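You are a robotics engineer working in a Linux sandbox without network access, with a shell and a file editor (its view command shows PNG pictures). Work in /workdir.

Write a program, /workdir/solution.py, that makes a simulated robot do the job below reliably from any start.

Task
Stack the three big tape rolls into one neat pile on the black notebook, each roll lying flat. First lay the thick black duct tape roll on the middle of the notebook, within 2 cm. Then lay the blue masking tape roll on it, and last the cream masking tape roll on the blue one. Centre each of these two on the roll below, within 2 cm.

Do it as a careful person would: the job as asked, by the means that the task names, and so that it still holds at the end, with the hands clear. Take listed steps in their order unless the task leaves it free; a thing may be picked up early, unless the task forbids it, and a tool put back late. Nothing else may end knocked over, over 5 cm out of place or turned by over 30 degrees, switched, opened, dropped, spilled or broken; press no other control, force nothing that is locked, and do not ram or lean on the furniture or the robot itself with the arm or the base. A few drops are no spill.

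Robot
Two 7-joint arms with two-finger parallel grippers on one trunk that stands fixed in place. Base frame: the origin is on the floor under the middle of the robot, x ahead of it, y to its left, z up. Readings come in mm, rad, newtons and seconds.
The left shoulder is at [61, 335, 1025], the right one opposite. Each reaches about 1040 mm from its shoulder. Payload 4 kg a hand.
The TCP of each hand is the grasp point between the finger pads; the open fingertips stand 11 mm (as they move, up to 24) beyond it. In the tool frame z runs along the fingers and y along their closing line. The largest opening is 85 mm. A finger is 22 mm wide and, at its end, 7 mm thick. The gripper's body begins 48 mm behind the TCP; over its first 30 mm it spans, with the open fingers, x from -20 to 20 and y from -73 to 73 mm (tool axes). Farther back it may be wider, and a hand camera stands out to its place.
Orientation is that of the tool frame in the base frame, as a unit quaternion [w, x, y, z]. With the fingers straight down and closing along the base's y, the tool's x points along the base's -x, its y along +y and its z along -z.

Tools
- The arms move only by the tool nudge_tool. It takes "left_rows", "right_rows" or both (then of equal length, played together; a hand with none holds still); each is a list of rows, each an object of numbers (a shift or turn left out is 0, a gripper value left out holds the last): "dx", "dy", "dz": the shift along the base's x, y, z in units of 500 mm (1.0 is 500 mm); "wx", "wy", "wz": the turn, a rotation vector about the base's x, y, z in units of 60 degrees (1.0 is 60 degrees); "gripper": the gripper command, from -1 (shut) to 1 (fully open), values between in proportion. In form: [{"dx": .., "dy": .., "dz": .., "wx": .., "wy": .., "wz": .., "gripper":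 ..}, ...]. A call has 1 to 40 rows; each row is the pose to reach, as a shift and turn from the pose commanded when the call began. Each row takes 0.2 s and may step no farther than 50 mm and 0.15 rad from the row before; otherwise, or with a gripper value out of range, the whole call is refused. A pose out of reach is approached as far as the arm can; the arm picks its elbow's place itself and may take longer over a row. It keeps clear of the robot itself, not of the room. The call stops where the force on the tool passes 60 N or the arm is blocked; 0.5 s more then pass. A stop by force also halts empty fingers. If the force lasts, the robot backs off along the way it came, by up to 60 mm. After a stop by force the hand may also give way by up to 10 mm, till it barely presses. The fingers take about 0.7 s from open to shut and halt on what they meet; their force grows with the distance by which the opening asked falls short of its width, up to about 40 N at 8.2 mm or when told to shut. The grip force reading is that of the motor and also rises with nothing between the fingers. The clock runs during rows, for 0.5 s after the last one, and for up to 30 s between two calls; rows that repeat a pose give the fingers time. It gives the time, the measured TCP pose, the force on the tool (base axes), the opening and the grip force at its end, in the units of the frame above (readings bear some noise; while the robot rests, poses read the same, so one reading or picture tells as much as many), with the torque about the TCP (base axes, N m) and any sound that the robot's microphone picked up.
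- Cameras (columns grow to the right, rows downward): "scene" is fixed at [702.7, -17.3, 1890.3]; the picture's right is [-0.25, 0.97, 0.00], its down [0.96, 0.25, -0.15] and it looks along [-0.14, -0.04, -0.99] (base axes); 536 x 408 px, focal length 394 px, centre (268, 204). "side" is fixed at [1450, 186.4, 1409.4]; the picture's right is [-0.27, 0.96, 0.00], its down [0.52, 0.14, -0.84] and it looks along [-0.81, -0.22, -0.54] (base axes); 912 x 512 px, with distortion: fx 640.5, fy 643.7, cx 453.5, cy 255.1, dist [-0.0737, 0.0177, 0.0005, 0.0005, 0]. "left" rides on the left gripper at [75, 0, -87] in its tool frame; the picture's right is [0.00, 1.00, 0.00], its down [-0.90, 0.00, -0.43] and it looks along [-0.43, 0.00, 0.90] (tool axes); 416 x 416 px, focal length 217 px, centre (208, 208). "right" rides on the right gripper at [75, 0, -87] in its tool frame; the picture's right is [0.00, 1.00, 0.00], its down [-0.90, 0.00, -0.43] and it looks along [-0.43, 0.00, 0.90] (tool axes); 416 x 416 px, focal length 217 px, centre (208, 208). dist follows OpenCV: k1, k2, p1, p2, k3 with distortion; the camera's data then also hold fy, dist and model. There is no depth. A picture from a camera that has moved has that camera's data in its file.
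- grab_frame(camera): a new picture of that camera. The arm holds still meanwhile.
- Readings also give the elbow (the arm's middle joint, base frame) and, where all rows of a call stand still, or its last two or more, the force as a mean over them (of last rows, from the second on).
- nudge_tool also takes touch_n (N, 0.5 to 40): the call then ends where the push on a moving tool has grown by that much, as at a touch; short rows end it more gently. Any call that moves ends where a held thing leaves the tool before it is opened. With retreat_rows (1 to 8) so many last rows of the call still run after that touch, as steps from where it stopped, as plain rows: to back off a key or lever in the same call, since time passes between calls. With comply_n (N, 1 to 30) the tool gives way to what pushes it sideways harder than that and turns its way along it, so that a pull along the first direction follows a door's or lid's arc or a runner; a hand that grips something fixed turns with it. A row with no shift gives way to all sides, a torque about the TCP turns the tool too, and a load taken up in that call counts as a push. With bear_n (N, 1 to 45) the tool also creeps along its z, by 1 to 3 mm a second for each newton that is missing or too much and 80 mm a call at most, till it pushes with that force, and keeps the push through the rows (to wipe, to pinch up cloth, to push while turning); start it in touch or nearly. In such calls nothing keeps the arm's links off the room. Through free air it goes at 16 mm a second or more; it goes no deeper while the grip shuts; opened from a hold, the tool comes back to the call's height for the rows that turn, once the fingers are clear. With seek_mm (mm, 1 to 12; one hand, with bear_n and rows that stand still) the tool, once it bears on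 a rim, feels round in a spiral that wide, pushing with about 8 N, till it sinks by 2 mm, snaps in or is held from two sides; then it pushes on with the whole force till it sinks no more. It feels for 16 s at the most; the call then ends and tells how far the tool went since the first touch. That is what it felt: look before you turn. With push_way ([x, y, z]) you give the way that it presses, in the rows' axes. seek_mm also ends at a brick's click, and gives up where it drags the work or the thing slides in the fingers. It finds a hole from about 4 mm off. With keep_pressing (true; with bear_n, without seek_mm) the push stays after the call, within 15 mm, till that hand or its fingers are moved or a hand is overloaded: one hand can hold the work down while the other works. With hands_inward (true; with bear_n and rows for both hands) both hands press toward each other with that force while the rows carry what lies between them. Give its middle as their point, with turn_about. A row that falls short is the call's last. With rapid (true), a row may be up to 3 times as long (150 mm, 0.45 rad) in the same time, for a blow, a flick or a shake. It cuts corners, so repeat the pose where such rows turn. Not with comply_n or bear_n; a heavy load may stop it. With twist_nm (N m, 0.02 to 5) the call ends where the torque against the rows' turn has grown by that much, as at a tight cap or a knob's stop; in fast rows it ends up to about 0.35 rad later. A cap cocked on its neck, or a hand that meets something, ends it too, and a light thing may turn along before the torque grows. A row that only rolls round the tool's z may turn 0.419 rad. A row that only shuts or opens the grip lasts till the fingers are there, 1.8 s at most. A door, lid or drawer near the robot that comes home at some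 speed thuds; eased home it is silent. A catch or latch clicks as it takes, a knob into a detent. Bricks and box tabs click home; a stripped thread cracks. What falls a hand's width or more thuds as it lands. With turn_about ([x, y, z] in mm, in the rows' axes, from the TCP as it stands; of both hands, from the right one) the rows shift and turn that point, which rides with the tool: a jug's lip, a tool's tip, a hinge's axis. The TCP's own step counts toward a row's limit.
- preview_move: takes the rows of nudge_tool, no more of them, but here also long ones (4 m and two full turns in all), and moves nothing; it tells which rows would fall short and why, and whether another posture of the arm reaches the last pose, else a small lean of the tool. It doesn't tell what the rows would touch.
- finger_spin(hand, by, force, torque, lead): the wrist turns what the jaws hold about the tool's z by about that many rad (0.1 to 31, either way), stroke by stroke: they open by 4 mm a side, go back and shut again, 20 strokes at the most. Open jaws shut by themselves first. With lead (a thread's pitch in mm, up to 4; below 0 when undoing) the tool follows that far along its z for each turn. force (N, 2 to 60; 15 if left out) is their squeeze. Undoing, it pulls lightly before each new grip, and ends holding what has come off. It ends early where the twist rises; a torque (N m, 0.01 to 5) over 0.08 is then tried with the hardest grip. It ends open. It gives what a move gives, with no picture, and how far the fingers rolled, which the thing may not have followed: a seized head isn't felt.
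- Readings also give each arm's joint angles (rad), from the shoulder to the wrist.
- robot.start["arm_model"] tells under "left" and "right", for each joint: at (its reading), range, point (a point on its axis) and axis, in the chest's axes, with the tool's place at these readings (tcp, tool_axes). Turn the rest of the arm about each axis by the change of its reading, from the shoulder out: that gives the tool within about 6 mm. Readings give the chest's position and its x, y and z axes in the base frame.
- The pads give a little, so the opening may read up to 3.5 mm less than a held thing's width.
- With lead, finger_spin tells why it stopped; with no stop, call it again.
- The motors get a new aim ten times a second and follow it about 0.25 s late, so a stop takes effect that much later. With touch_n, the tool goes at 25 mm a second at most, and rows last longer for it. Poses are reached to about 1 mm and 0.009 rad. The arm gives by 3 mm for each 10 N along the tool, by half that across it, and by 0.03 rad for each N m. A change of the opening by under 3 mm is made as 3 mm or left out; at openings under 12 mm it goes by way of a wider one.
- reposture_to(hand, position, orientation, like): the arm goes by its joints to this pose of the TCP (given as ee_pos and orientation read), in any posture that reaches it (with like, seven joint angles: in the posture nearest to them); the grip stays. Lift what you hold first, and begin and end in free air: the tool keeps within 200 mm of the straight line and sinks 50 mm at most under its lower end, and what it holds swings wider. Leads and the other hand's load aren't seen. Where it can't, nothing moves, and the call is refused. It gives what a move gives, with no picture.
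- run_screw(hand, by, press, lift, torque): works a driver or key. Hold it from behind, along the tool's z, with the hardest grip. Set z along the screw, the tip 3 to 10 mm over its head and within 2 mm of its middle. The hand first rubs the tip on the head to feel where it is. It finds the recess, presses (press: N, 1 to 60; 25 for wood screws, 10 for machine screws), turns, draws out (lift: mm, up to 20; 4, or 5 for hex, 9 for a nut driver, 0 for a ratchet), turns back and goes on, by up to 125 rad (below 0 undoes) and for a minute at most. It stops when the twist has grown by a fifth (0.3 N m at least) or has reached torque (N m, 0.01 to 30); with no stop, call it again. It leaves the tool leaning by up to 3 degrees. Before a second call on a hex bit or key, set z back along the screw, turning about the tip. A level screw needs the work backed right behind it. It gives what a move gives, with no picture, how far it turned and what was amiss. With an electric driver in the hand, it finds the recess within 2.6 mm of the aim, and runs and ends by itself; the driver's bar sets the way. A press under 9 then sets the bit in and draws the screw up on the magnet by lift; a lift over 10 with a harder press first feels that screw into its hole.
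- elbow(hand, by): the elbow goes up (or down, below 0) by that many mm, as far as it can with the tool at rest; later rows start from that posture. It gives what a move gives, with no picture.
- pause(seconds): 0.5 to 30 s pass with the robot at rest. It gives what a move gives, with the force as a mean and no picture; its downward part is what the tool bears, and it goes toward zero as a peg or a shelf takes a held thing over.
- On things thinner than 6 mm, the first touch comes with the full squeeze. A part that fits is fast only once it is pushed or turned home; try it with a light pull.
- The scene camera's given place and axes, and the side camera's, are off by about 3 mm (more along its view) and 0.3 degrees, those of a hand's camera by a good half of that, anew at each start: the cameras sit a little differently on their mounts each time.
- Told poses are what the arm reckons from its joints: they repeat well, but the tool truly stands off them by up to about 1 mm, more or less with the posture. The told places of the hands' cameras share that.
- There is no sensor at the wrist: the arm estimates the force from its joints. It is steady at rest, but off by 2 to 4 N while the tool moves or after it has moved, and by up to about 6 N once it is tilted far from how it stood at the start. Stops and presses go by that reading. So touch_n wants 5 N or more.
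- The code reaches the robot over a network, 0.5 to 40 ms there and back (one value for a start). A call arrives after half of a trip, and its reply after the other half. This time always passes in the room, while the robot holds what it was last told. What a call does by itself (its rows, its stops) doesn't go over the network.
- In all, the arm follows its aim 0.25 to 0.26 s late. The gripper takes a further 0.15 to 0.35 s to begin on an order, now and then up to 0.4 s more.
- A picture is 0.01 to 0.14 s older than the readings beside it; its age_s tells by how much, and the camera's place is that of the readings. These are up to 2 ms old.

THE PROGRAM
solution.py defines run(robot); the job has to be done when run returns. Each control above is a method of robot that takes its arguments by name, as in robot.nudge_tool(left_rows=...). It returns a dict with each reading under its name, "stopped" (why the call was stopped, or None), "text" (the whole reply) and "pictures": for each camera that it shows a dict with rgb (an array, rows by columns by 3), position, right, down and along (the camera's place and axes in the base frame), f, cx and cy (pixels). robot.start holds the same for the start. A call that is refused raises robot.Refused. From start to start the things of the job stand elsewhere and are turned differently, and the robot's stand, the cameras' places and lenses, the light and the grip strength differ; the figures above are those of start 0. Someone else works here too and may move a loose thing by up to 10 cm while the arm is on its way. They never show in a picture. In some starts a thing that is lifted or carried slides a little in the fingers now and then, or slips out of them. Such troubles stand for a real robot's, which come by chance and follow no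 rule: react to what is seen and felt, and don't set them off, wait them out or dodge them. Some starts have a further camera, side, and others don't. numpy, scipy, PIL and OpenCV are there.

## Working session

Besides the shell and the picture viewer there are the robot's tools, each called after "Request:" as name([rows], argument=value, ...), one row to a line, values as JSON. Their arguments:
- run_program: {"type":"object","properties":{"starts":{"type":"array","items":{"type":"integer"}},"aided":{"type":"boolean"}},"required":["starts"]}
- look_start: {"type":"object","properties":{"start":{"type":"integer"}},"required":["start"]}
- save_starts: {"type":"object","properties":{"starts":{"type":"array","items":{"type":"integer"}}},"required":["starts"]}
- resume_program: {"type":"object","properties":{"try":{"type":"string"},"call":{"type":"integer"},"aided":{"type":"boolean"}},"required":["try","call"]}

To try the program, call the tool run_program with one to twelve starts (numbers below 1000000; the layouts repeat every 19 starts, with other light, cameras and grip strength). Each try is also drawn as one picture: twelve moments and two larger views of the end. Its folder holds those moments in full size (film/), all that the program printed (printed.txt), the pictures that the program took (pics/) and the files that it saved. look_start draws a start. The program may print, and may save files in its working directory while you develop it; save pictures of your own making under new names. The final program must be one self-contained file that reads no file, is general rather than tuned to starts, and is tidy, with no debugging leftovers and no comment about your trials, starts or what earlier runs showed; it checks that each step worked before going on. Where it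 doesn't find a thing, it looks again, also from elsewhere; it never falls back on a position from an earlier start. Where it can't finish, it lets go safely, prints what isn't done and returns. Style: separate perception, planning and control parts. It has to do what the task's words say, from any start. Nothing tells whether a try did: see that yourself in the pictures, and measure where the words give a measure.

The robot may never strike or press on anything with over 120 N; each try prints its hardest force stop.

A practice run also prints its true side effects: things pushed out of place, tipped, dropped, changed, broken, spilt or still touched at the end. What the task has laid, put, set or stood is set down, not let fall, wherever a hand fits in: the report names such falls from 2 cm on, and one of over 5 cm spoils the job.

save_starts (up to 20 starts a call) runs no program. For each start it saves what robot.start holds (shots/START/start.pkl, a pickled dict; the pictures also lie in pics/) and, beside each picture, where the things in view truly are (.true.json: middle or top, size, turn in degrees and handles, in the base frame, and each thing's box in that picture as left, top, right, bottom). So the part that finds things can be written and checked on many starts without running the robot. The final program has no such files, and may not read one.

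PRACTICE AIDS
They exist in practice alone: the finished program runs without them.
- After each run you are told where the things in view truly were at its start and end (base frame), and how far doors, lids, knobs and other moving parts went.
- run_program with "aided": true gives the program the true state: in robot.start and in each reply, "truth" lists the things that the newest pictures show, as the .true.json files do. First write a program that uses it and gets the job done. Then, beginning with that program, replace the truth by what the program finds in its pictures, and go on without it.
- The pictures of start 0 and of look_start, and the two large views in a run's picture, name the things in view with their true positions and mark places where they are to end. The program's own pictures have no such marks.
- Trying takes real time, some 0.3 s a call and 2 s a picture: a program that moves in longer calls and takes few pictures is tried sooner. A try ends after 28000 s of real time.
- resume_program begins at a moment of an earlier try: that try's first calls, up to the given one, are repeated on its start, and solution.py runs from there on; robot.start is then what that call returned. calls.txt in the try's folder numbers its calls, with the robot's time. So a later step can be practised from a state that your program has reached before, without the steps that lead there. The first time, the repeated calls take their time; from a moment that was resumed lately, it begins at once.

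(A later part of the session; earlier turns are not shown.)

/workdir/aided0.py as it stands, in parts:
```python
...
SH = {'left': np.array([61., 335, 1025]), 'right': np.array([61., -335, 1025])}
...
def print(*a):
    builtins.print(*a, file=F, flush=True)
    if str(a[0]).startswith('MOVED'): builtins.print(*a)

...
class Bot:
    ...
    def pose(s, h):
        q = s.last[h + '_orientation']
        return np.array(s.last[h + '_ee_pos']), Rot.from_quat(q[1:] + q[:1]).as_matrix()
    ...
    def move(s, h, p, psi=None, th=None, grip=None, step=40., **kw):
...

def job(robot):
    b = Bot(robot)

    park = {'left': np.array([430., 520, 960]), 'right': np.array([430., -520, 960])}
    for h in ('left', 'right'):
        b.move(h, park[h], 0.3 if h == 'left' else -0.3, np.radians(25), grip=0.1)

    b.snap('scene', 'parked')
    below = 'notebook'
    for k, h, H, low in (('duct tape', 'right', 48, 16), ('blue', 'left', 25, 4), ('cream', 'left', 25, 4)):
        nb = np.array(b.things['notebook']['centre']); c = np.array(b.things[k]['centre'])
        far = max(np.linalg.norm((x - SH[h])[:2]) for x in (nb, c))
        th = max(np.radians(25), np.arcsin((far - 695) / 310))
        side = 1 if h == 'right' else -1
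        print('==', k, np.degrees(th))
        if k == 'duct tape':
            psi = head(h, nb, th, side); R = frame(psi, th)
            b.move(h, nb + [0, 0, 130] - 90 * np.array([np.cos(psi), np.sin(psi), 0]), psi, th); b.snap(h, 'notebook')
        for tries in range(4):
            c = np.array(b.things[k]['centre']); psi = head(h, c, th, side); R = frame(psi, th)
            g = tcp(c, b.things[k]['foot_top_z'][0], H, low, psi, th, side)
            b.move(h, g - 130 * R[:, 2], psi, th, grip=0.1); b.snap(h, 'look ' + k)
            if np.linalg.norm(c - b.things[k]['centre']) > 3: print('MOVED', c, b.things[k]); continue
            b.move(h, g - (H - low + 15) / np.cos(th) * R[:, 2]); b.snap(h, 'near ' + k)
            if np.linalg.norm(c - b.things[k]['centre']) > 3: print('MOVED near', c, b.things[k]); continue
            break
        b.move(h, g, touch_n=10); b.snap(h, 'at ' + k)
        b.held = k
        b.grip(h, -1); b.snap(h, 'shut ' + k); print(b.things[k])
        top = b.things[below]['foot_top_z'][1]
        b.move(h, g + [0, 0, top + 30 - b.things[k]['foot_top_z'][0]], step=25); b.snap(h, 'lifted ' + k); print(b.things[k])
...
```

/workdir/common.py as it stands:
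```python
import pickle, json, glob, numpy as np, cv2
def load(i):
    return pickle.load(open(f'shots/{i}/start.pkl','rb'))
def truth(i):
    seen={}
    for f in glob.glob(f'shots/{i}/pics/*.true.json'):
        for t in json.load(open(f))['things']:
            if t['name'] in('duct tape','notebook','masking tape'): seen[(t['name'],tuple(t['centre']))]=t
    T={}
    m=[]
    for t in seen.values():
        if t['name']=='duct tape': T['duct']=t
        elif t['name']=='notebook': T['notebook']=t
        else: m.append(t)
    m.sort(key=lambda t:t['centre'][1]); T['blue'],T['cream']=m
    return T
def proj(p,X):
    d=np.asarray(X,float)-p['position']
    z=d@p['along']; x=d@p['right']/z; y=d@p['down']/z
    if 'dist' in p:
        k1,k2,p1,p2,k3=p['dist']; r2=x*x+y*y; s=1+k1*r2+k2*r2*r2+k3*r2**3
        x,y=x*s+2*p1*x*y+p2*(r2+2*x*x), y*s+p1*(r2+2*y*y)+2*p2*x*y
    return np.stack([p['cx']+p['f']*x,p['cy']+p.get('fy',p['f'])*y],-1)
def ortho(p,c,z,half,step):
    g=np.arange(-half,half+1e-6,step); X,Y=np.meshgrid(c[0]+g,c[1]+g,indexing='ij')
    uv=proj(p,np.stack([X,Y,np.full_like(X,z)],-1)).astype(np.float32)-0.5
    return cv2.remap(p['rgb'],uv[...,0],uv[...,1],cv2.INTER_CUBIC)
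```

View /workdir/pics/z.png

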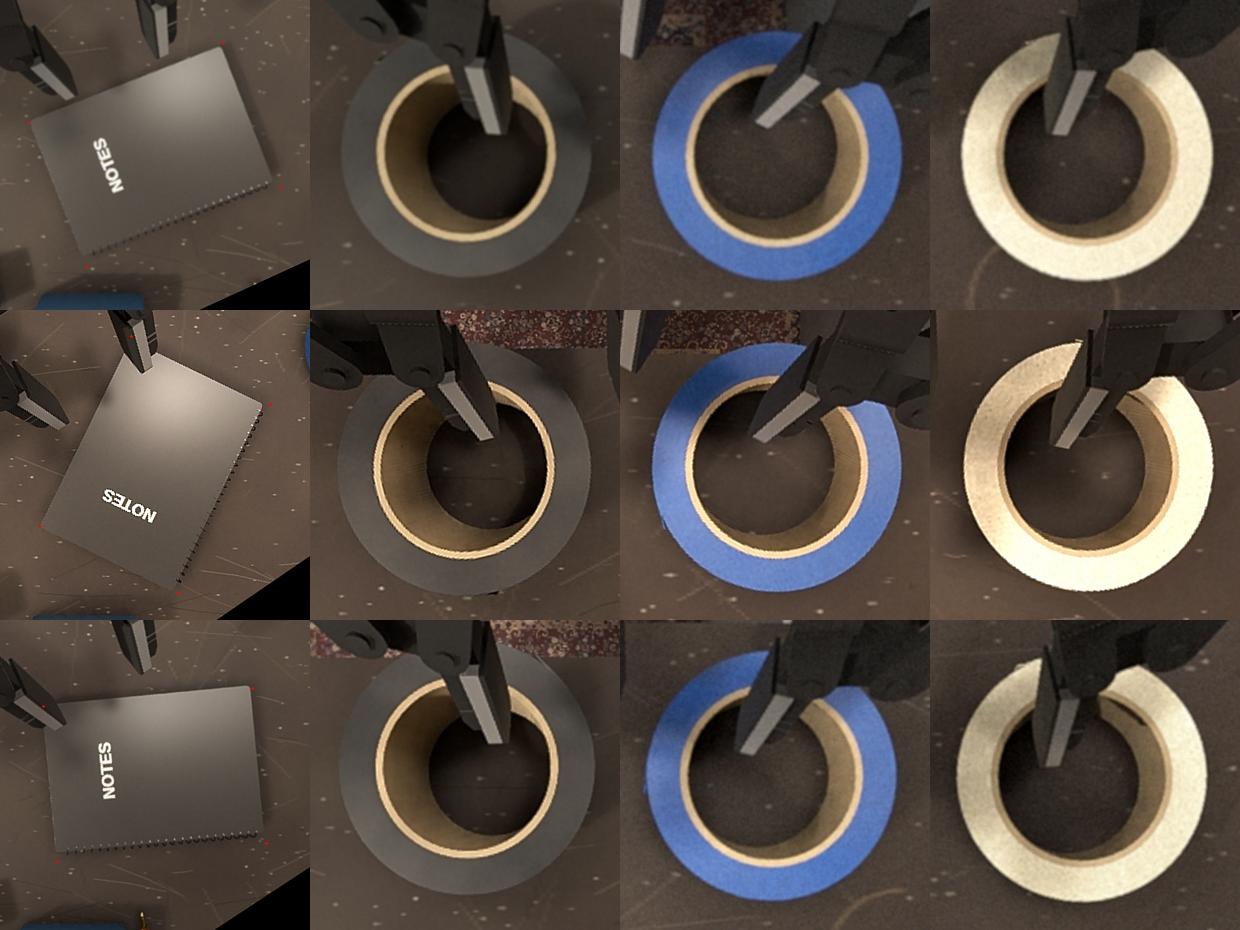

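```bash
mkdir -p /workdir/src; cd /workdir; cat > src/a_head.py <<'E'
"""Pile the duct tape, the blue and the cream masking tape on the black notebook.

A roll is taken by its wall, one finger inside the core.  The hand leans away
from its shoulder, which lengthens the reach and points its camera down.

Parts: perception (pictures to poses), planning (poses to grips and paths),
control (paths to calls of the robot) and the job, which ties them together.
Lengths are in mm, angles in rad, all in the base frame.
"""
from dataclasses import dataclass, field, replace

import cv2
import numpy as np
from scipy.optimize import least_squares
from scipy.spatial import ConvexHull
from scipy.spatial.transform import Rotation

UP = np.array([0.0, 0.0, 1.0])
HANDS = ("left", "right")

ORDER = ("duct", "blue", "cream")
TITLE = {"duct": "duct tape", "blue": "blue masking tape", "cream": "cream masking tape"}
RADIUS = {"duct": 57.5, "blue": 56.0, "cream": 56.0}
HEIGHT = {"duct": 48.0, "blue": 25.0, "cream": 25.0}
BORE, CORE = 38.0, 41.0             # inner and outer radius of the cardboard core
COVER = np.array([148.0, 210.0])    # the notebook's cover
BOOK_HEIGHT = 13.0


class Trouble(Exception):
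    """The job cannot be carried on."""


# ======================================================================
# Geometry
# ======================================================================

def unit(vector):
    return vector / np.linalg.norm(vector)


def bearing(angle):
    """The level unit vector (or vectors) at this angle from the base's x."""
    return np.stack([np.cos(angle), np.sin(angle), np.zeros_like(angle)], axis=-1)


def level_distance(a, b):
    return np.linalg.norm((np.asarray(a) - b)[..., :2], axis=-1)


def upright(axis):
    """The least rotation that takes the vertical to this axis."""
    normal = np.cross(UP, axis)
    angle = np.arctan2(np.linalg.norm(normal), axis[2])
    return Rotation.from_rotvec(normal / np.sinc(angle / np.pi)).as_matrix()


@dataclass(frozen=True)
class Pose:
    """A place and three axes (the columns of a rotation matrix)."""
    position: np.ndarray
    axes: np.ndarray

    def to_base(self, points):
        return self.position + np.asarray(points) @ self.axes.T

    def to_local(self, points):
        return (np.asarray(points) - self.position) @ self.axes

    def shifted(self, shift):
        return Pose(self.position + shift, self.axes)

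    def backed(self, distance):
        """This tool pose drawn back along the fingers."""
        return self.shifted(-distance * self.axes[:, 2])


@dataclass(frozen=True)
class Roll:
    """A roll, given by the middle of its upper face and that face's normal."""
    kind: str
    top: np.ndarray
    axis: np.ndarray = field(default_factory=UP.copy)
    score: float = 0.0

    @property
    def foot(self):
        return self.top - HEIGHT[self.kind] * self.axis

    @property
    def tilt(self):
        return np.arccos(np.clip(self.axis[2], -1.0, 1.0))

    def spokes(self, count):
        """Unit vectors from the axis outward, all round the roll."""
        return bearing(np.arange(count) * 2 * np.pi / count) @ upright(self.axis).T

    def outline(self):
        return self.top + CORE * self.spokes(36)

    def in_tool(self, tool):
        return replace(self, top=tool.to_local(self.top), axis=self.axis @ tool.axes)

    def in_base(self, tool):
        return replace(self, top=tool.to_base(self.top), axis=tool.axes @ self.axis)


@dataclass(frozen=True)
class Notebook:
    """The notebook, given by the middle of its cover and the way of its short side."""
    top: np.ndarray
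    yaw: float
    score: float = 0.0

    @property
    def frame(self):
        return Pose(self.top, Rotation.from_rotvec(self.yaw * UP).as_matrix())

    def outline(self):
        run = np.linspace(-1.0, 1.0, 9)
        square = [(a, b) for edge in (-1.0, 1.0) for t in run for a, b in ((edge, t), (t, edge))]
        return self.frame.to_base(np.pad(np.array(square) * COVER / 2, ((0, 0), (0, 1))))

    def gap(self, points):
        """The level distance of points from the cover; 0 for points over it."""
        beyond = np.abs(self.frame.to_local(points)[..., :2]) - COVER / 2
        return np.linalg.norm(np.maximum(beyond, 0.0), axis=-1)


def fingertip(opening):
    """How far the fingertips stand beyond the TCP at this opening."""
    return 24.0 - 13.0 * (opening / 85.0) ** 2

E
cat > src/b_perc.py <<'E'

# ======================================================================
# Perception
# ======================================================================

def ramp(value, low, high):
    """0 up to low, 1 from high on, linear between."""
    return np.clip((value - low) / (high - low), 0.0, 1.0)


def shades(rgb):
    """Log brightness and blueness of colours; their differences ignore the light."""
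    return np.log(rgb.mean(axis=-1) + 8.0), np.log((rgb[..., 2] + 8.0) / (rgb[..., 0] + 8.0))


def plane_grid(frame, half, step):
    """A grid of points in the xy plane of a frame, half[0] by half[1] to each side."""
    xs, ys = (step * np.arange(-round(h / step), round(h / step) + 1) for h in half)
    return frame.position + xs[:, None, None] * frame.axes[:, 0] + ys[None, :, None] * frame.axes[:, 1]


class View:
    """One picture, its camera, and a mask of what is known to be in the way."""

    def __init__(self, picture, mask=None):
        self.picture = picture
        self.rgb = np.asarray(picture["rgb"], np.float32)
        self.eye = np.asarray(picture["position"], float)
        self.axes = np.array([picture[key] for key in ("right", "down", "along")], float)
        self.mask = np.full(self.rgb.shape[:2], 255, np.uint8) if mask is None else mask

    def project(self, points):
        camera = self.picture
        x, y, depth = np.moveaxis((np.asarray(points) - self.eye) @ self.axes.T, -1, 0)
        depth = np.maximum(depth, 1.0)
        x, y = np.clip(x / depth, -3, 3), np.clip(y / depth, -3, 3)
        if camera.get("dist") is not None:
            k1, k2, p1, p2, k3 = camera["dist"]
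            r2 = x * x + y * y
            radial = np.where(r2 < 1.5, 1 + r2 * (k1 + r2 * (k2 + r2 * k3)), 1.0)
            x, y = (x * radial + 2 * p1 * x * y + p2 * (r2 + 2 * x * x),
                    y * radial + 2 * p2 * x * y + p1 * (r2 + 2 * y * y))
        return np.stack([camera["cx"] - 0.5 + camera["f"] * x,
                         camera["cy"] - 0.5 + camera.get("fy", camera["f"]) * y], axis=-1)

    def sample(self, points):
        """Colours at a 2-D array of points, and which of them are in plain view."""
        pixels = self.project(points).astype(np.float32)
        rgb = cv2.remap(self.rgb, pixels, None, cv2.INTER_LINEAR, borderMode=cv2.BORDER_REPLICATE)
        return rgb, cv2.remap(self.mask, pixels, None, cv2.INTER_LINEAR) > 250

    def pixel_size(self, point):
        return max((point - self.eye) @ self.axes[2], 1.0) / self.picture["f"]

    def usual_shades(self):
        """The median brightness and blueness, which are those of the table."""
        return shades(np.median(self.rgb[::4, ::4][self.mask[::4, ::4] > 0], axis=0))

    def _silhouette(self, points):
        shape = np.zeros_like(self.mask)
        hull = cv2.convexHull(np.round(self.project(points)).astype(np.int32))
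        return cv2.fillConvexPoly(shape, hull, 255)

    def without_fingers(self, tool, opening):
        """This view of a hand's camera with the hand itself masked."""
        tip, gap = fingertip(opening), opening / 2
        pad = [(x, y, z) for x in (-13, 13) for y in (gap - 2.5, gap + 10) for z in (tip + 2, tip - 42)]
        link = [(x, y, tip - 40) for x in (-14, 14) for y in (gap - 2.5, gap + 27)]
        link += [(x, y, -62) for x in (-20, 20) for y in (0, 80)]
        mask = self.mask.copy()
        for part in (pad, link):
            for mirror in (1, -1):
                mask &= ~self._silhouette(tool.to_base(np.array(part) * [1, mirror, 1]))
        return View(self.picture, mask)

    def without_rolls(self, rolls):
        """This view with these rolls masked, all but the sight through their cores."""
        mask = self.mask.copy()
        for roll in rolls:
            spokes = roll.spokes(36)
            ends = (roll.top, roll.foot)
            body = self._silhouette(np.vstack([end + (RADIUS[roll.kind] + 2) * spokes for end in ends]))
            upper, lower = (self._silhouette(end + (BORE - 1.5) * spokes) for end in ends)
            mask &= ~body | (upper & lower)
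        return View(self.picture, mask)


# ---- Rolls ------------------------------------------------------------

PROBES = (33.0, 39.5, 45.0, 52.5, 61.0)     # radii: hole, core, twice tape, outside
RED, BLUE = np.array([1.0, 0.0, 0.0]), np.array([0.0, 0.0, 1.0])
# Each ring of edges: its steps as (radius, colour that rises outward).
EDGES = {"duct": [((BORE, RED), (CORE, -RED))],
         "blue": [((BORE, RED), (CORE, -RED)), ((RADIUS["blue"], RED - BLUE),)],
         "cream": [((BORE, BLUE), (CORE, BLUE)), ((RADIUS["cream"], -BLUE),)]}


def spoke_evidence(kind, light, blue, usual):
    """How well the shades at the PROBES along a spoke suit this roll, from 0 to 1."""
    usual_light, usual_blue = usual
    tape_blue = np.minimum(blue[2], blue[3])
    not_blue = 1.0 - ramp(tape_blue - usual_blue, 0.4, 0.6)
    if kind == "duct":
        return (ramp(light[1] - np.maximum(light[2], light[3]), 0.12, 0.35)
                * ramp(light[1] - light[0], 0.0, 0.15)
                * ramp(tape_blue - blue[1], -0.05, 0.06) * not_blue)
    if kind == "blue":
        return (ramp(tape_blue - blue[0], 0.15, 0.45) * ramp(tape_blue - usual_blue, 0.3, 0.55)
                * (0.75 + 0.25 * ramp(tape_blue - blue[4], 0.1, 0.4)))
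    tape_light = np.minimum(light[2], light[3])
    return (ramp(tape_light - light[0], 0.08, 0.3) * ramp(tape_light - usual_light, 0.4, 0.7)
            * (0.75 + 0.25 * ramp(tape_light - light[4], 0.1, 0.4)) * not_blue)


def ring_guess(view, kind, frame, half, least_seen):
    """The likeliest place of a roll's upper face in a patch of a plane."""
    step, count = 2.0, 24
    border = round(PROBES[-1] / step) + 1
    grid = plane_grid(frame, np.add(half, border * step), step)
    rgb, seen = view.sample(grid)
    light, blue = shades(rgb)
    brightest = cv2.dilate(light, cv2.getStructuringElement(cv2.MORPH_CROSS, (3, 3)))
    lights = (light, brightest, light, light, light)
    rows, columns = (size - 2 * border for size in seen.shape)
    usual = view.usual_shades()
    total, number = np.zeros((2, rows, columns), np.float32)
    for spoke in bearing(np.arange(count) * 2 * np.pi / count):
        corners = border + np.round(np.outer(PROBES, spoke[:2]) / step).astype(int)
        cuts = [np.s_[i:i + rows, j:j + columns] for i, j in corners]
        valid = seen[cuts[0]] & seen[cuts[1]] & seen[cuts[3]]
        total += valid * spoke_evidence(kind, [image[cut] for image, cut in zip(lights, cuts)],
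                                        [blue[cut] for cut in cuts], usual)
        number += valid
    score = cv2.blur(total / (np.maximum(number, least_seen * count) + 1), (2, 2), anchor=(0, 0))
    i, j = np.unravel_index(np.argmax(score), score.shape)
    return Roll(kind, grid[border + i, border + j], frame.axes[:, 2], float(score[i, j]))


def edge_rays(view, roll, span):
    """Sight lines to the roll's round edges, sought within span of where they are due.

    Gives the rays, the radius of each and the number of places that were searched.
    """
    spokes = roll.spokes(72)
    pixel = view.pixel_size(roll.top)
    step, reach = max(0.25, pixel / 4), max(0.7, 0.6 * pixel)
    offsets = np.arange(-span, span + step, step)
    rays, radii, searched = [], [], 0
    for ring in EDGES[roll.kind]:
        radius = np.mean([r for r, _ in ring])
        response, valid = 0.0, True
        for r, colour in ring:
            for sign in (1, -1):
                rgb, seen = view.sample(roll.top + spokes[:, None] * (r + offsets + sign * reach)[:, None])
                response = response + sign * (rgb @ colour) / len(ring)
                valid = valid & seen.all(axis=1)
        if radius > CORE:
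            sight = roll.top + radius * spokes - view.eye
            valid &= np.sum(sight * spokes, axis=1) > -0.1 * np.linalg.norm(sight, axis=1)
        searched += valid.sum()
        peak = np.argmax(response, axis=1)
        rows = np.flatnonzero(valid & (peak > 0) & (peak < len(offsets) - 1) & (response.max(axis=1) > 8))
        before, at, after = (response[rows, peak[rows] + k] for k in (-1, 0, 1))
        found = radius + offsets[peak[rows]] + step * 0.5 * (after - before) / (2 * at - before - after + 1e-6)
        rays.append(roll.top + spokes[rows] * found[:, None] - view.eye)
        radii.append(np.full(len(rows), radius))
    return np.vstack(rays), np.concatenate(radii), searched


def radial_misses(view, roll, rays, radii):
    """By how many pixels the rays miss their circles on the roll's upper face."""
    hits = view.eye + rays * (((roll.top - view.eye) @ roll.axis) / (rays @ roll.axis))[:, None]
    return (np.linalg.norm(hits - roll.top, axis=1) - radii) / max(view.pixel_size(roll.top), 0.7)


def fit_roll(views, guess, tilt_slack, height_slack=40.0):
    """The pose near the guess that best suits the edges in these views, or None."""
    plane = upright(guess.axis)

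    def posed(x):
        return replace(guess, top=guess.top + x[:3], axis=unit(plane @ [x[3], x[4], 1.0]))

    def misfit(x):
        misses = np.concatenate([radial_misses(view, posed(x), rays, radii)
                                 for view, (rays, radii, _) in zip(views, edges)])
        robust = np.sign(misses) * np.sqrt(np.log1p((misses / 0.5) ** 2))
        return np.concatenate([robust, [x[2] / height_slack], x[3:] / tilt_slack])

    state = np.zeros(5)
    for span in (5.0, 3.0, 2.0):
        edges = [edge_rays(view, posed(state), max(span, 1.2 * view.pixel_size(guess.top))) for view in views]
        if sum(len(radii) for _, radii, _ in edges) < 16:
            return None
        state = least_squares(misfit, state, x_scale=[1, 1, 3, 0.05, 0.05], max_nfev=25).x
    roll = posed(state)
    on_edge = sum(np.sum(np.abs(radial_misses(view, roll, rays, radii)) < 0.8)
                  for view, (rays, radii, _) in zip(views, edges))
    rgb, seen = views[-1].sample(roll.top + np.array(PROBES)[:, None, None] * roll.spokes(48))
    valid = seen[0] & seen[1] & seen[3]
    evidence = spoke_evidence(roll.kind, *shades(rgb), views[-1].usual_shades())[valid].sum() / (valid.sum() + 1)
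    return replace(roll, score=float(min(evidence, on_edge / (sum(n for _, _, n in edges) + 1))))


def find_roll(view, kind, centre, half, heights, axes=(UP,), tilt_slack=0.02, least_seen=0.45):
    """The roll whose upper face lies within half of centre, at one of these heights and
    about one of these axes; None where the view shows none."""
    guesses = [ring_guess(view, kind, Pose(np.array([*centre[:2], z]), upright(axis)),
                          np.broadcast_to(half, 2), least_seen) for axis in axes for z in heights]
    guesses = sorted((g for g in guesses if g.score > 0.3), key=lambda g: -g.score)
    fits = [fit_roll([view], guess, tilt_slack) for guess in guesses[:3]]
    return max((fit for fit in fits if fit and fit.score > 0.5), key=lambda fit: fit.score, default=None)


# ---- The notebook -----------------------------------------------------

def cover_scores(view, frame, half, step):
    """How well each place of a patch suits the cover's middle, its sides along the frame's axes.

    The cover is greyer than the table all round, and each side is a straight edge.
    """
    inset = max(1, round(max(2.0, 1.2 * view.pixel_size(frame.position)) / step))
    sides = np.round(COVER / 2 / step).astype(int)
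    border = sides + 3 * inset + 1
    grid = plane_grid(frame, np.add(half, border * step), step)
    rgb, seen = view.sample(grid)
    rows, columns = np.array(seen.shape) - 2 * border
    run, scores, weights = round(16 / step) | 1, [], []
    for axis in (0, 1):
        light, blue = shades(cv2.blur(rgb, (run, inset | 1) if axis == 0 else (inset | 1, run)))
        length = 2 * sides[1 - axis] - run | 1
        window = (length, 1) if axis == 0 else (1, length)
        for sign in (1, -1):
            def across(image, distance):
                return np.roll(image, -sign * distance, axis)
            greyer = across(blue, -2 * inset) - across(blue, 2 * inset)
            sharp = np.abs(across(light, -inset) - across(light, inset)) + 2 * (across(blue, -inset) - across(blue, inset))
            valid = (across(seen, -2 * inset) & across(seen, 2 * inset)).astype(np.float32)
            dull = 1.0 - ramp(np.abs(across(blue, -2 * inset) - view.usual_shades()[1] - 0.15), 0.3, 0.45)
            evidence = valid * dull * (0.5 * ramp(greyer, 0.0, 0.12) + 0.5 * np.tanh(np.maximum(sharp, 0) / 0.4))
            i, j = border + sign * sides * (np.arange(2) == axis)
            total, weight = (cv2.blur(image, window)[i:i + rows, j:j + columns] for image in (evidence, valid))
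            scores.append((total + 0.03) / (weight + 0.12))
            weights.append(weight)
    score = 0.6 * np.mean(scores, axis=0) + 0.4 * np.min(scores, axis=0)
    return grid[border[0]:border[0] + rows, border[1]:border[1] + columns], score


def best_cover(view, centre, radius, yaws, step):
    best = Notebook(centre, 0.0)
    for yaw in yaws:
        grid, score = cover_scores(view, Notebook(centre, yaw).frame, (radius, radius), step)
        i, j = np.unravel_index(np.argmax(score), score.shape)
        if score[i, j] > best.score:
            best = Notebook(grid[i, j], yaw, float(score[i, j]))
    return best


def find_notebook(view, centre, radius):
    """The notebook whose cover's middle lies within radius of centre, at its height; or None."""
    rough = best_cover(view, centre, radius, np.radians(np.arange(0, 180, 4)), 3.0)
    book = best_cover(view, rough.top, 8.0, rough.yaw + np.radians(np.arange(-3, 3.5, 1)), 1.0)
    return book if book.score > 0.0 else None

E
cat > t_perc.py <<'E'
import sys,time
from common import *
exec(open('src/a_head.py').read()+open('src/b_perc.py').read())
for i in range(20):
    s=load(i);T=truth(i); v=View(s['pictures']['scene']); out=[]; t0=time.time()
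    for k in ORDER:
        r=find_roll(v,k,np.array([720,0,0.]),(280,800),[710+HEIGHT[k]])
        out.append(f"{k} none" if r is None else f"{k} {np.round(r.top-[*T[k]['centre'][:2],710+HEIGHT[k]]).astype(int)} {r.score:.2f}")
    t1=time.time()
    b=find_notebook(v,np.array([720,0,723.]),600)
    print(i,*out,'nb',np.round(b.top[:2]-T['notebook']['centre'][:2]).astype(int),round((np.degrees(b.yaw)-T['notebook']['yaw']+90)%180-90),f'{b.score:.2f}',f'{t1-t0:.1f} {time.time()-t1:.1f}')
E
python3 t_perc.py
```

```text
0 duct none blue [-6 -6  9] 0.98 cream [-6 -2 -5] 0.96 nb [-10  -7] -1 0.81 0.3 1.9
1 duct none blue [3 3 7] 0.98 cream [3 4 0] 0.98 nb [0 1] 0 0.86 0.3 1.8
2 duct none blue [-6 -2  7] 0.92 cream [-7  1 -2] 0.98 nb [-8  1] -1 0.89 0.2 2.3
3 duct none blue [ 6 -8 12] 0.88 cream [  2   5 -18] 0.98 nb [ 7 -3] 0 0.90 0.3 2.6
4 duct none blue [ 5 -5 10] 0.91 cream [ 2  0 -3] 0.98 nb [ 2 -7] 0 0.92 0.4 2.4
5 duct none blue [ 1 -3 17] 0.89 cream [-10  11 -15] 0.98 nb [-5  0] 0 0.90 0.3 2.8
6 duct none blue [ 6 -4 13] 0.93 cream [ 2  1 -2] 0.98 nb [ 1 -5] 0 0.91 0.3 1.9
7 duct none blue [1 1 6] 0.98 cream [ 1  0 -2] 0.98 nb [-2  2] 0 0.82 0.2 1.9
8 duct none blue [0 5 5] 0.92 cream [-1  6  1] 0.95 nb [-4  6] -1 0.89 0.2 2.2
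9 duct none blue [ 1 -5  7] 0.88 cream [  0  11 -23] 0.98 nb [-4 -4] 0 0.91 0.3 2.4
10 duct none blue [ 0 10  9] 0.97 cream [-2 10  2] 0.98 nb [ 1 13] 0 0.82 0.2 2.6
11 duct none blue [ 1  2 18] 0.97 cream [-3  1 19] 0.56 nb [6 5] 0 0.79 0.3 2.6
12 duct none blue [ -4 -10  16] 0.93 cream [-5 -2 -9] 0.98 nb [ -5 -11] 1 0.90 0.3 2.5
13 duct none blue [-2 -3  5] 0.91 cream [ -2   5 -10] 0.98 nb [-2 -1] 0 0.88 0.3 2.5
14 duct none blue [0 3 9] 0.98 cream [ 0  8 -9] 0.98 nb [-4  6] 0 0.88 0.3 2.2
15 duct none blue [ 0 -2  8] 0.92 cream [ -5   5 -11] 0.98 nb [-4 -2] 0 0.90 0.3 2.4
16 duct none blue [ 3 -1 11] 0.98 cream [ 1  1 -9] 0.98 nb [ 0 -1] 0 0.84 0.4 2.6
17 duct [ 2  3 -5] 0.73 blue [ 2  3 11] 0.93 cream [ 1  9 -3] 0.98 nb [4 6] 0 0.88 0.3 2.2
18 duct none blue [-3  2  5] 0.92 cream [-6  9 -5] 0.98 nb [-6  5] 0 0.89 0.3 2.4
19 duct none blue [ 0 -3  6] 0.98 cream [ 0 -3  0] 0.98 nb [-5 -5] -1 0.80 0.3 2.3
```

```bash
cd /workdir; cat > t2.py <<'E'
from common import *
exec(open('src/a_head.py').read()+open('src/b_perc.py').read())
np.set_printoptions(precision=2,suppress=True,linewidth=200)
for i in (0,3,9,16):
    s=load(i);T=truth(i); v=View(s['pictures']['scene'])
    g=ring_guess(v,'duct',Pose(np.array([720,0,758.]),np.eye(3)),(280,800),0.45)
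    r=fit_roll([v],g,0.02)
    print(i,g.top-T['duct']['centre'],g.score,r and (r.top-T['duct']['centre'],r.score))
    rgb,seen=v.sample(r.top+np.array(PROBES)[:,None,None]*r.spokes(12)); l,b=shades(rgb)
    print(l[1]-np.maximum(l[2],l[3]));print(l[1]-l[0]);print(np.minimum(b[2],b[3])-b[1])
    e=edge_rays(v,r,4); print(len(e[1]),e[2],radial_misses(v,r,e[0],e[1])[::6])
E
python3 t2.py
```

```text
0 [-8. -4. 24.] 0.6575679779052734 (array([-7.04, -6.72, 20.02]), 0.48550648591956314)
[0.77 0.76 0.85 0.88 0.76 0.88 1.   0.83 0.91 0.83 0.99 1.06]
[0.93 1.84 1.91 1.93 1.98 2.28 1.24 1.29 1.18 0.98 1.03 1.05]
[ 0.04  0.02  0.   -0.01  0.02  0.01 -0.01  0.   -0.05  0.01  0.02 -0.01]
72 72 [-0.3  -0.27 -0.05 -0.17  0.14 -0.15  0.24  0.29  0.05  0.25 -0.05  0.07]
3 [ 3. -3. 24.] 0.4484995901584625 (array([ 5.92, -6.22, 15.39]), 0.13628722210319674)
[0.85 0.72 0.75 0.51 0.69 0.65 0.59 0.65 0.75 0.9  0.77 0.76]
[1.11 1.34 1.37 1.19 1.99 1.85 1.31 1.04 0.87 0.97 0.58 0.47]
[-0.05 -0.09 -0.04 -0.   -0.07 -0.08 -0.04 -0.02 -0.05 -0.06 -0.02 -0.01]
72 72 [-0.17  0.02 -0.1  -0.23  0.05  0.18  0.06 -0.05  0.17  0.01 -0.12 -0.06]
9 [-6. -5. 24.] 0.4816642999649048 (array([-3.75, -3.87, 17.43]), 0.1564305947751415)
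[0.66 0.63 0.58 0.79 0.71 0.79 0.88 0.81 0.64 0.82 0.79 0.95]
[1.21 1.43 1.29 1.95 2.38 2.58 1.05 1.37 0.83 0.8  0.77 1.09]
[-0.04 -0.04 -0.03 -0.12 -0.06 -0.06 -0.08 -0.06  0.02 -0.04 -0.04 -0.04]
72 72 [ 0.12  0.26 -0.25  0.12  0.17 -0.08  0.06  0.14  0.21 -0.01  0.19  0.04]
16 [ 1.  1. 24.] 0.30855053663253784 (array([ 4.28, -6.26, 13.13]), 0.04743530312362982)
[0.82 0.36 0.87 0.64 0.99 0.95 0.77 0.88 0.95 0.81 0.87 0.94]
[0.55 1.35 1.53 1.41 1.95 2.02 1.29 1.19 1.04 0.86 0.72 0.86]
[-0.09  0.01 -0.15 -0.13 -0.22 -0.17 -0.09 -0.14 -0.21 -0.11 -0.09 -0.19]
72 72 [-0.13 -0.1  -0.1  -0.01  0.05 -0.04  0.07 -0.09  0.14  0.03  0.25  0.08]
```

```bash
cd /workdir; python3 - <<'E'
s=open('src/b_perc.py').read()
old=s[s.index('        return (ramp(light[1] - np.maximum(light[2], light[3]), 0.12, 0.35)'):s.index('    if kind == "blue":')]
s=s.replace(old,'''        return (ramp(light[1] - np.maximum(light[2], light[3]), 0.15, 0.4)
                * ramp(light[1] - light[0], 0.1, 0.35) * not_blue)
''')
open('src/b_perc.py','w').write(s)
E
cat > t_perc.py <<'E'
import sys,time
from common import *
exec(open('src/a_head.py').read()+open('src/b_perc.py').read())
for i in range(20):
    s=load(i);T=truth(i); v=View(s['pictures']['scene']); out=[]; t0=time.time()
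    for k in ORDER:
        tr=Roll(k,np.array([*T[k]['centre'][:2],710+HEIGHT[k]]))
        r=find_roll(v,k,np.array([720,0,0.]),(280,800),np.arange(560,901,85))
        m=View(v.picture,v.mask&~v._silhouette(tr.top+65*tr.spokes(20)))
        g=max((ring_guess(m,k,Pose(np.array([720,0,z]),np.eye(3)),(350,900),0.45) for z in (650,735,820)),key=lambda g:g.score); f=fit_roll([m],g,0.02)
        out.append((f"{k} none" if r is None else f"{k} {np.round(r.top-tr.top).astype(int)} {r.score:.2f}")+f" (fp {g.score:.2f} {f.score if f else 0:.2f})")
    t1=time.time()
    tb=Notebook(np.array([*T['notebook']['centre'][:2],723]),np.radians(T['notebook']['yaw']))
    m=View(v.picture,v.mask&~v._silhouette(tb.top+1.15*(tb.outline()-tb.top)))
    b=find_notebook(m,np.array([720,0,723.]),500)
    print(i,*out,'nb fp',f'{b.score:.2f}',b.top[:2].round())
E
python3 t_perc.py
cat > t_hand.py <<'E'
import sys,time
from common import *
exec(open('src/a_head.py').read()+open('src/b_perc.py').read())
def tool(rd,h):
    q=rd[h+'_orientation']; return Pose(np.array(rd[h+'_ee_pos']),Rotation.from_quat(q[1:]+q[:1]).as_matrix())
N={'duct':'duct tape','blue':'blue','cream':'cream'}
for run in sys.argv[1:]:
  for e in pickle.load(open(f'runs/{run}/log.pkl','rb')):
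    if e['cam']=='scene' or e['tag'].split()[0] in('at','shut','down'): continue
    h=e['cam']; v=View(e['pic']).without_fingers(tool(e['read'],h),e['read'][h+'_gripper_width'])
    out=[]; t0=time.time()
    for k in sorted(ORDER,key=lambda k:-e['things'][N[k]]['foot_top_z'][1]):
        t=e['things'][N[k]]; top=np.array([*t['centre'][:2],t['centre'][2]+HEIGHT[k]/2])
        if level_distance(top,v.eye)>200: continue
        r=find_roll(v,k,top+[5,5,0],110,top[2]+np.array([-7,3,13]),least_seen=0.3)
        out.append(f"{k} none" if r is None else f"{k} {np.round(r.top-top,1)} t{np.degrees(r.tilt):.1f} {r.score:.2f}")
        if r: v=v.without_rolls([r])
    t=e['things']['notebook']; top=np.array([*t['centre'][:2],723])
    if level_distance(top,v.eye)<170:
        b=find_notebook(v,top,110); out.append(f"nb {np.round(b.top-top)[:2]} {b.score:.2f}")
    print(e['tag'],'|',*out,f'{time.time()-t0:.1f}s')
E
python3 t_hand.py 003_start0 004_start7
```

```text
0 duct [-7 -7 -5] 0.98 (fp 0.44 0.44) blue [-6 -6 10] 0.98 (fp 0.25 0.00) cream [-6 -2 -7] 0.96 (fp 0.61 0.53) nb fp 0.47 [441. -19.]
1 duct [ 1  2 -7] 0.98 (fp 0.41 0.37) blue [3 3 6] 0.98 (fp 0.19 0.07) cream [ 3  5 -1] 0.98 (fp 0.53 0.42) nb fp 0.42 [ 448. -314.]
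2 duct [-7 -2 -2] 0.98 (fp 0.51 0.38) blue [-5 -3  8] 0.92 (fp 0.21 0.00) cream [-7  1 -2] 0.98 (fp 0.59 0.25) nb fp 0.40 [1258.  116.]
3 duct [ 6 -6 -9] 0.98 (fp 0.48 0.42) blue [ 6 -9 15] 0.89 (fp 0.24 0.23) cream [  2   5 -17] 0.98 (fp 0.68 0.59) nb fp 0.59 [507. 247.]
4 duct [ 3 -5  2] 0.98 (fp 0.33 0.23) blue [ 5 -6 11] 0.91 (fp 0.49 0.00) cream [ 2  0 -2] 0.98 (fp 0.43 0.43) nb fp 0.42 [509. 355.]
5 duct [-3  1 -6] 0.98 (fp 0.57 0.53) blue [ 2 -3 19] 0.89 (fp 0.27 0.28) cream [-10  11 -15] 0.98 (fp 0.79 0.61) nb fp 0.46 [458. 331.]
6 duct [ 5 -4 -1] 0.98 (fp 0.34 0.15) blue [ 6 -4 14] 0.94 (fp 0.44 0.00) cream [ 2  1 -2] 0.98 (fp 0.76 0.38) nb fp 0.38 [ 511. -408.]
7 duct [ 3 -2 -3] 0.95 (fp 0.55 0.50) blue [1 1 6] 0.98 (fp 0.36 0.34) cream [ 1  0 -2] 0.98 (fp 0.50 0.02) nb fp 0.50 [ 407. -116.]
8 duct [-5  3 -7] 0.98 (fp 0.45 0.36) blue [0 4 7] 0.92 (fp 0.17 0.12) cream [-1  5  1] 0.95 (fp 0.53 0.41) nb fp 0.35 [ 541. -564.]
9 duct [-4 -4 -5] 0.98 (fp 0.48 0.46) blue [ 1 -7 10] 0.89 (fp 0.24 0.21) cream [  1   7 -16] 0.98 (fp 0.36 0.27) nb fp 0.44 [ 443. -420.]
10 duct [ -4   6 -10] 0.98 (fp 0.45 0.37) blue [ 0 10  9] 0.97 (fp 0.18 0.06) cream [-2 10  2] 0.98 (fp 0.49 0.19) nb fp 0.43 [1091. -453.]
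11 duct [8 5 2] 0.98 (fp 0.45 0.44) blue [ 1  2 18] 0.97 (fp 0.19 0.11) cream [-3  2 16] 0.57 (fp 0.50 0.48) nb fp 0.42 [1153. -166.]
12 duct [-6 -8  3] 0.98 (fp 0.30 0.23) blue [ -4 -10  18] 0.93 (fp 0.16 0.14) cream [-5 -1 -9] 0.98 (fp 0.75 0.59) nb fp 0.40 [ 540. -123.]
13 duct [-5 -3 -1] 0.98 (fp 0.52 0.44) blue [-2 -4  7] 0.91 (fp 0.35 0.39) cream [ -2   7 -14] 0.98 (fp 0.62 0.16) nb fp 0.45 [452. -91.]
14 duct [ 0  3 -9] 0.98 (fp 0.50 0.42) blue [0 3 9] 0.98 (fp 0.19 0.05) cream [ 0  8 -9] 0.98 (fp 0.70 0.01) nb fp 0.47 [501.  62.]
15 duct [ -3  -2 -11] 0.98 (fp 0.34 0.21) blue [ 0 -2  9] 0.92 (fp 0.16 0.13) cream [ -5   6 -12] 0.98 (fp 0.69 0.33) nb fp 0.36 [600. -20.]
16 duct [ 4 -5 -8] 0.98 (fp 0.30 0.27) blue [ 3 -1 12] 0.98 (fp 0.16 0.10) cream [ 1  1 -9] 0.98 (fp 0.70 0.11) nb fp 0.57 [162. 146.]
17 duct [ 2  3 -6] 0.98 (fp 0.50 0.40) blue [ 2  3 12] 0.93 (fp 0.20 0.17) cream [ 1  9 -3] 0.98 (fp 0.68 0.60) nb fp 0.37 [ 334. -254.]
18 duct [-2  2 -8] 0.98 (fp 0.66 0.63) blue [-3  2  6] 0.93 (fp 0.25 0.26) cream [-6  9 -5] 0.98 (fp 0.60 0.24) nb fp 0.47 [ 470. -400.]
19 duct [-3 -4  3] 0.98 (fp 0.37 0.09) blue [ 0 -3  6] 0.98 (fp 0.20 0.04) cream [ 0 -3  0] 0.98 (fp 0.56 0.10) nb fp 0.41 [475.  77.]
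notebook | nb [-5. -4.] 0.74 0.4s
look duct tape | duct [-1.1 -1.8 -4.3] t0.0 0.98 0.1s
near duct tape | duct [-2.2 -1.2 -3.8] t0.6 0.97 0.1s
lifted duct tape | duct [-1.6 -1.4 -4.6] t0.2 0.96 0.1s
before duct tape | duct [-0.3 -2.1 -3.6] t0.1 0.96 nb [-6. -4.] 0.69 0.4s
over duct tape | duct [-0.  -2.1 -3.7] t0.1 0.88 nb [-3. -2.] 0.47 0.4s
after duct tape | duct [ 0.2 -1.7 -4.7] t0.3 0.98 nb [-4. -3.] 0.76 0.4s
look blue | blue [-1.   0.2  0.9] t0.5 0.96 0.1s
near blue | blue [-0.1  0.7  0.7] t0.5 0.97 0.1s
lifted blue | blue [0.2 0.5 0.3] t0.4 0.96 0.1s
before blue | blue [ 0.2 -0.1 -0.2] t0.2 0.96 duct [ 1.   1.4 -1.1] t0.4 0.97 nb [-3. -0.] 0.66 0.5s
over blue | blue [0.  0.4 0.4] t0.2 0.96 duct none nb [-4. -1.] 0.44 0.4s
after blue | blue [-0.8  1.   0.9] t0.3 0.98 duct none nb [-4. -0.] 0.74 0.6s
look cream | cream [-0.8  0.9  1.2] t0.8 0.86 0.1s
near cream | cream [-0.8  0.3  1.1] t1.0 0.92 0.1s
lifted cream | cream [-0.4 -0.7 -0.3] t1.2 0.96 0.1s
before cream | cream [-1.   0.5 -0.1] t1.0 0.96 blue [-0.6  0.8  0.5] t0.3 0.95 duct none nb [-4. -1.] 0.48 0.5s
over cream | cream [-1.1  0.4 -0.1] t1.4 0.96 blue none duct none nb [ 2. -0.] 0.38 0.5s
after cream | cream [-0.8  0.7  0.2] t0.5 0.93 blue none duct none nb [-4. -0.] 0.72 0.5s
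notebook | nb [-6. -2.] 0.83 0.3s
look duct tape | duct [-4.2 -0.5 -0.8] t0.3 0.98 0.1s
near duct tape | duct [-4.2  0.2 -0.1] t0.4 0.97 0.1s
lifted duct tape | duct [-3.5 -0.5 -0.3] t0.1 0.96 0.1s
before duct tape | duct [-3.5 -1.7 -0. ] t0.1 0.95 nb [-8. -3.] 0.77 0.3s
over duct tape | duct [-3.8 -2.3  0.2] t0.2 0.91 nb [-39.  26.] 0.43 0.4s
after duct tape | duct [-2.7 -1.6 -0.7] t0.3 0.98 nb [-7. -2.] 0.83 0.3s
look blue | blue [-0.  -3.1  1.2] t0.4 0.98 0.1s
near blue | blue [-0.2 -2.   0.9] t0.4 0.97 0.1s
lifted blue | blue [-0.6 -2.5 -0.4] t0.5 0.96 0.1s
before blue | blue [-1.1 -2.7 -0.2] t0.7 0.96 duct [ 0.  -1.9 -0.4] t0.1 0.98 nb [-5. -2.] 0.74 0.5s
over blue | blue [-0.8 -1.6 -0.1] t0.2 0.96 duct none nb [-4. -2.] 0.46 0.4s
after blue | blue [-0.2 -2.4  1.3] t0.3 0.98 duct none nb [-3. -2.] 0.75 0.5s
look cream | cream [ 0.1 -1.7  0.1] t0.4 0.98 0.1s
near cream | cream [ 0.1 -2.   0.7] t1.0 0.97 0.1s
lifted cream | cream [ 0.1 -2.3  0.1] t1.1 0.96 0.1s
before cream | cream [-0.9 -2.   0.3] t1.1 0.96 blue [-0.3 -2.1  0.6] t0.3 0.94 duct none nb [-5. -2.] 0.73 0.5s
over cream | cream [-1.6 -2.9 -0. ] t0.9 0.96 blue none duct none nb [-4. -2.] 0.45 0.4s
after cream | cream [-0.8 -2.3  1.3] t0.1 0.98 blue none duct none nb [-4. -2.] 0.72 0.4s
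```

```bash
cd /workdir; python3 - <<'E'
s=open('aided0.py').read()
s=s[:s.index('def job(robot):')]+'''
def job(robot):
    b = Bot(robot)
    park = {'left': np.array([400., 540, 1000]), 'right': np.array([400., -540, 1000])}
    for h in ('left', 'right'):
        b.move(h, park[h], 0.4 if h == 'left' else -0.4, np.radians(25), grip=0.1)
    first = True
    for h, sg in (('left', 1), ('right', -1)):
        for c in ((580, 170), (720, 520), (620, -50), (760, -150)):
            for lean in (25, 45):
                out = []
                for off in (-90, -70, -50, -25, 0, 25, 50, 70, 90):
                    p = np.array([c[0], sg * c[1], 745.]); d = p - SH[h]; psi = np.arctan2(d[1], d[0]) + np.radians(off)
                    R = frame(psi, np.radians(lean)); w = np.linalg.norm(p - 309.5 * R[:, 2] - SH[h])
                    if w > 735: out.append('.'); continue
                    p0, R0 = b.pose(h)
                    rows = [dict(zip(('dx', 'dy', 'dz', 'wx', 'wy', 'wz'), map(float, [*((q - p0) / 500), *(Rot.from_matrix(R @ R0.T).as_rotvec() / (np.pi / 3))]))) for q in (p - 150 * R[:, 2], p)]
                    r = robot.preview_move(**{h + '_rows': rows})
                    if first: builtins.print({k: v for k, v in r.items()}); first = False
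                    print(h, c, lean, off, int(w), r['text'])
                    out.append(f"{int(w)}{'!' if 'short' in r['text'] and 'no row' not in r['text'].lower() else ''}")
                builtins.print(h, c, lean, *out)
'''
open('solution.py','w').write(s)
E
```

```text
(no output)
```

Request:
run_program(starts=[0], aided=true)

```text
start 0: the program ran to its end; ended at 18 s after 128 calls; force stops 0; side effects: none; picture: runs/005_start0/film.png
truly, at the start (base frame, mm): duct tape middle [684.0, -498.0, 734.0], turned -47.0 degrees; notebook middle [759.0, -156.0, 716.0], turned -158.0 degrees; masking tape middle [623.0, 146.0, 722.0], turned -105.0 degrees; masking tape middle [670.0, 395.0, 722.0], turned -61.0 degrees
truly, at the end (base frame, mm): duct tape middle [684.0, -498.0, 734.0], turned -47.0 degrees; notebook middle [759.0, -156.0, 716.0], turned -158.0 degrees; masking tape middle [623.0, 146.0, 722.0], turned -105.0 degrees; masking tape middle [670.0, 395.0, 722.0], turned -61.0 degrees; duster middle [372.0, 518.0, 621.0], its own corners [[241.0, 635.0, 621.0], [253.0, 396.0, 622.0], [495.0, 406.0, 621.0], [483.0, 645.0, 623.0]], 100% lying open
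{'stopped': None, 'text': 'every row is in reach', 'every row is in reach': '', 'truth': [{'name': 'duct tape', 'centre': [684.0, -498.0, 734.0], 'size': [115.0, 115.0, 48.0], 'yaw': -47.0, 'tilt': 0, 'foot_top_z': [710.0, 758.0]}, {'name': 'notebook', 'centre': [759.0, -156.0, 716.0], 'size': [155.0, 210.0, 13.0], 'yaw': -158.0, 'tilt': 0, 'foot_top_z': [710.0, 723.0]}, {'name': 'masking tape', 'centre': [623.0, 146.0, 722.0], 'size': [112.0, 112.0, 25.0], 'yaw': -105.0, 'tilt': 0, 'foot_top_z': [710.0, 735.0]}, {'name': 'masking tape', 'centre': [670.0, 395.0, 722.0], 'size': [112.0, 112.0, 25.0], 'yaw': -61.0, 'tilt': 0, 'foot_top_z': [710.0, 735.0]}, {'name': 'duster', 'centre': [372.0, 518.0, 621.0], 'corners': [[495.0, 406.0, 621.0], [483.0, 645.0, 623.0], [241.0, 635.0, 621.0], [253.0, 396.0, 622.0]], 'top_z': 623.0, 'own_corners': [[241.0, 635.0, 621.0], [253.0, 396.0, 622.0], [495.0, 406.0, 621.0], [483.0, 645.0, 623.0]], 'lies_open': 1.0}], 'pictures': {}}
left (580, 170) 25 560 514 471 429 413 429 471 514 560
left (580, 170) 45 590 516 441 363 331! 363 441 516 590
left (720, 520) 25 696 651 608 568 553 568 608 651 696
left (720, 520) 45 721! 646 572 498 469 498 572 646 721!
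left (620, -50) 25 691 645 603 562 547 562 603 645 691
left (620, -50) 45 715! 640 566 493 463 493 566 640 715!
left (760, -150) 25 . . . 734 719 734 . . .
left (760, -150) 45 . . 732 661 634 661 732 . .
right (580, 170) 25 560 514 471 429 413 429 471 514 560
right (580, 170) 45 590 516 441 363 331! 363 441 516 590
right (720, 520) 25 696 651 608 568 553 568 608 651 696
right (720, 520) 45 721! 646 572 498 469 498 572 646 721!
right (620, -50) 25 691 645 603 562 547 562 603 645 691
right (620, -50) 45 715! 640 566 493 463 493 566 640 715!
right (760, -150) 25 . . . 734 719 734 . . .
right (760, -150) 45 . . 732 661 634 661 732 . .
```

```bash
cd /workdir; grep -v "every row" runs/005_start0/detail.txt | sed -n 3,5p | cut -c1-600
```

```text
left (580, 170) 45 0 331 left hand would fall short: row 1 (row 1: joint 4 at its end (1 is at the shoulder); short by 118.0 mm and 0.244 rad; another posture of the arm reaches the last pose)
left (720, 520) 45 -90 721 left hand would fall short: row 1, 2 (row 1: joint 4 at its end (1 is at the shoulder); short by 17.0 mm and 0.087 rad; another posture of the arm reaches the last pose)
left (720, 520) 45 90 721 left hand would fall short: row 1, 2 (row 1: joint 4 at its end (1 is at the shoulder); short by 15.0 mm and 0.052 rad; another posture of the arm reaches the last pose)
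```

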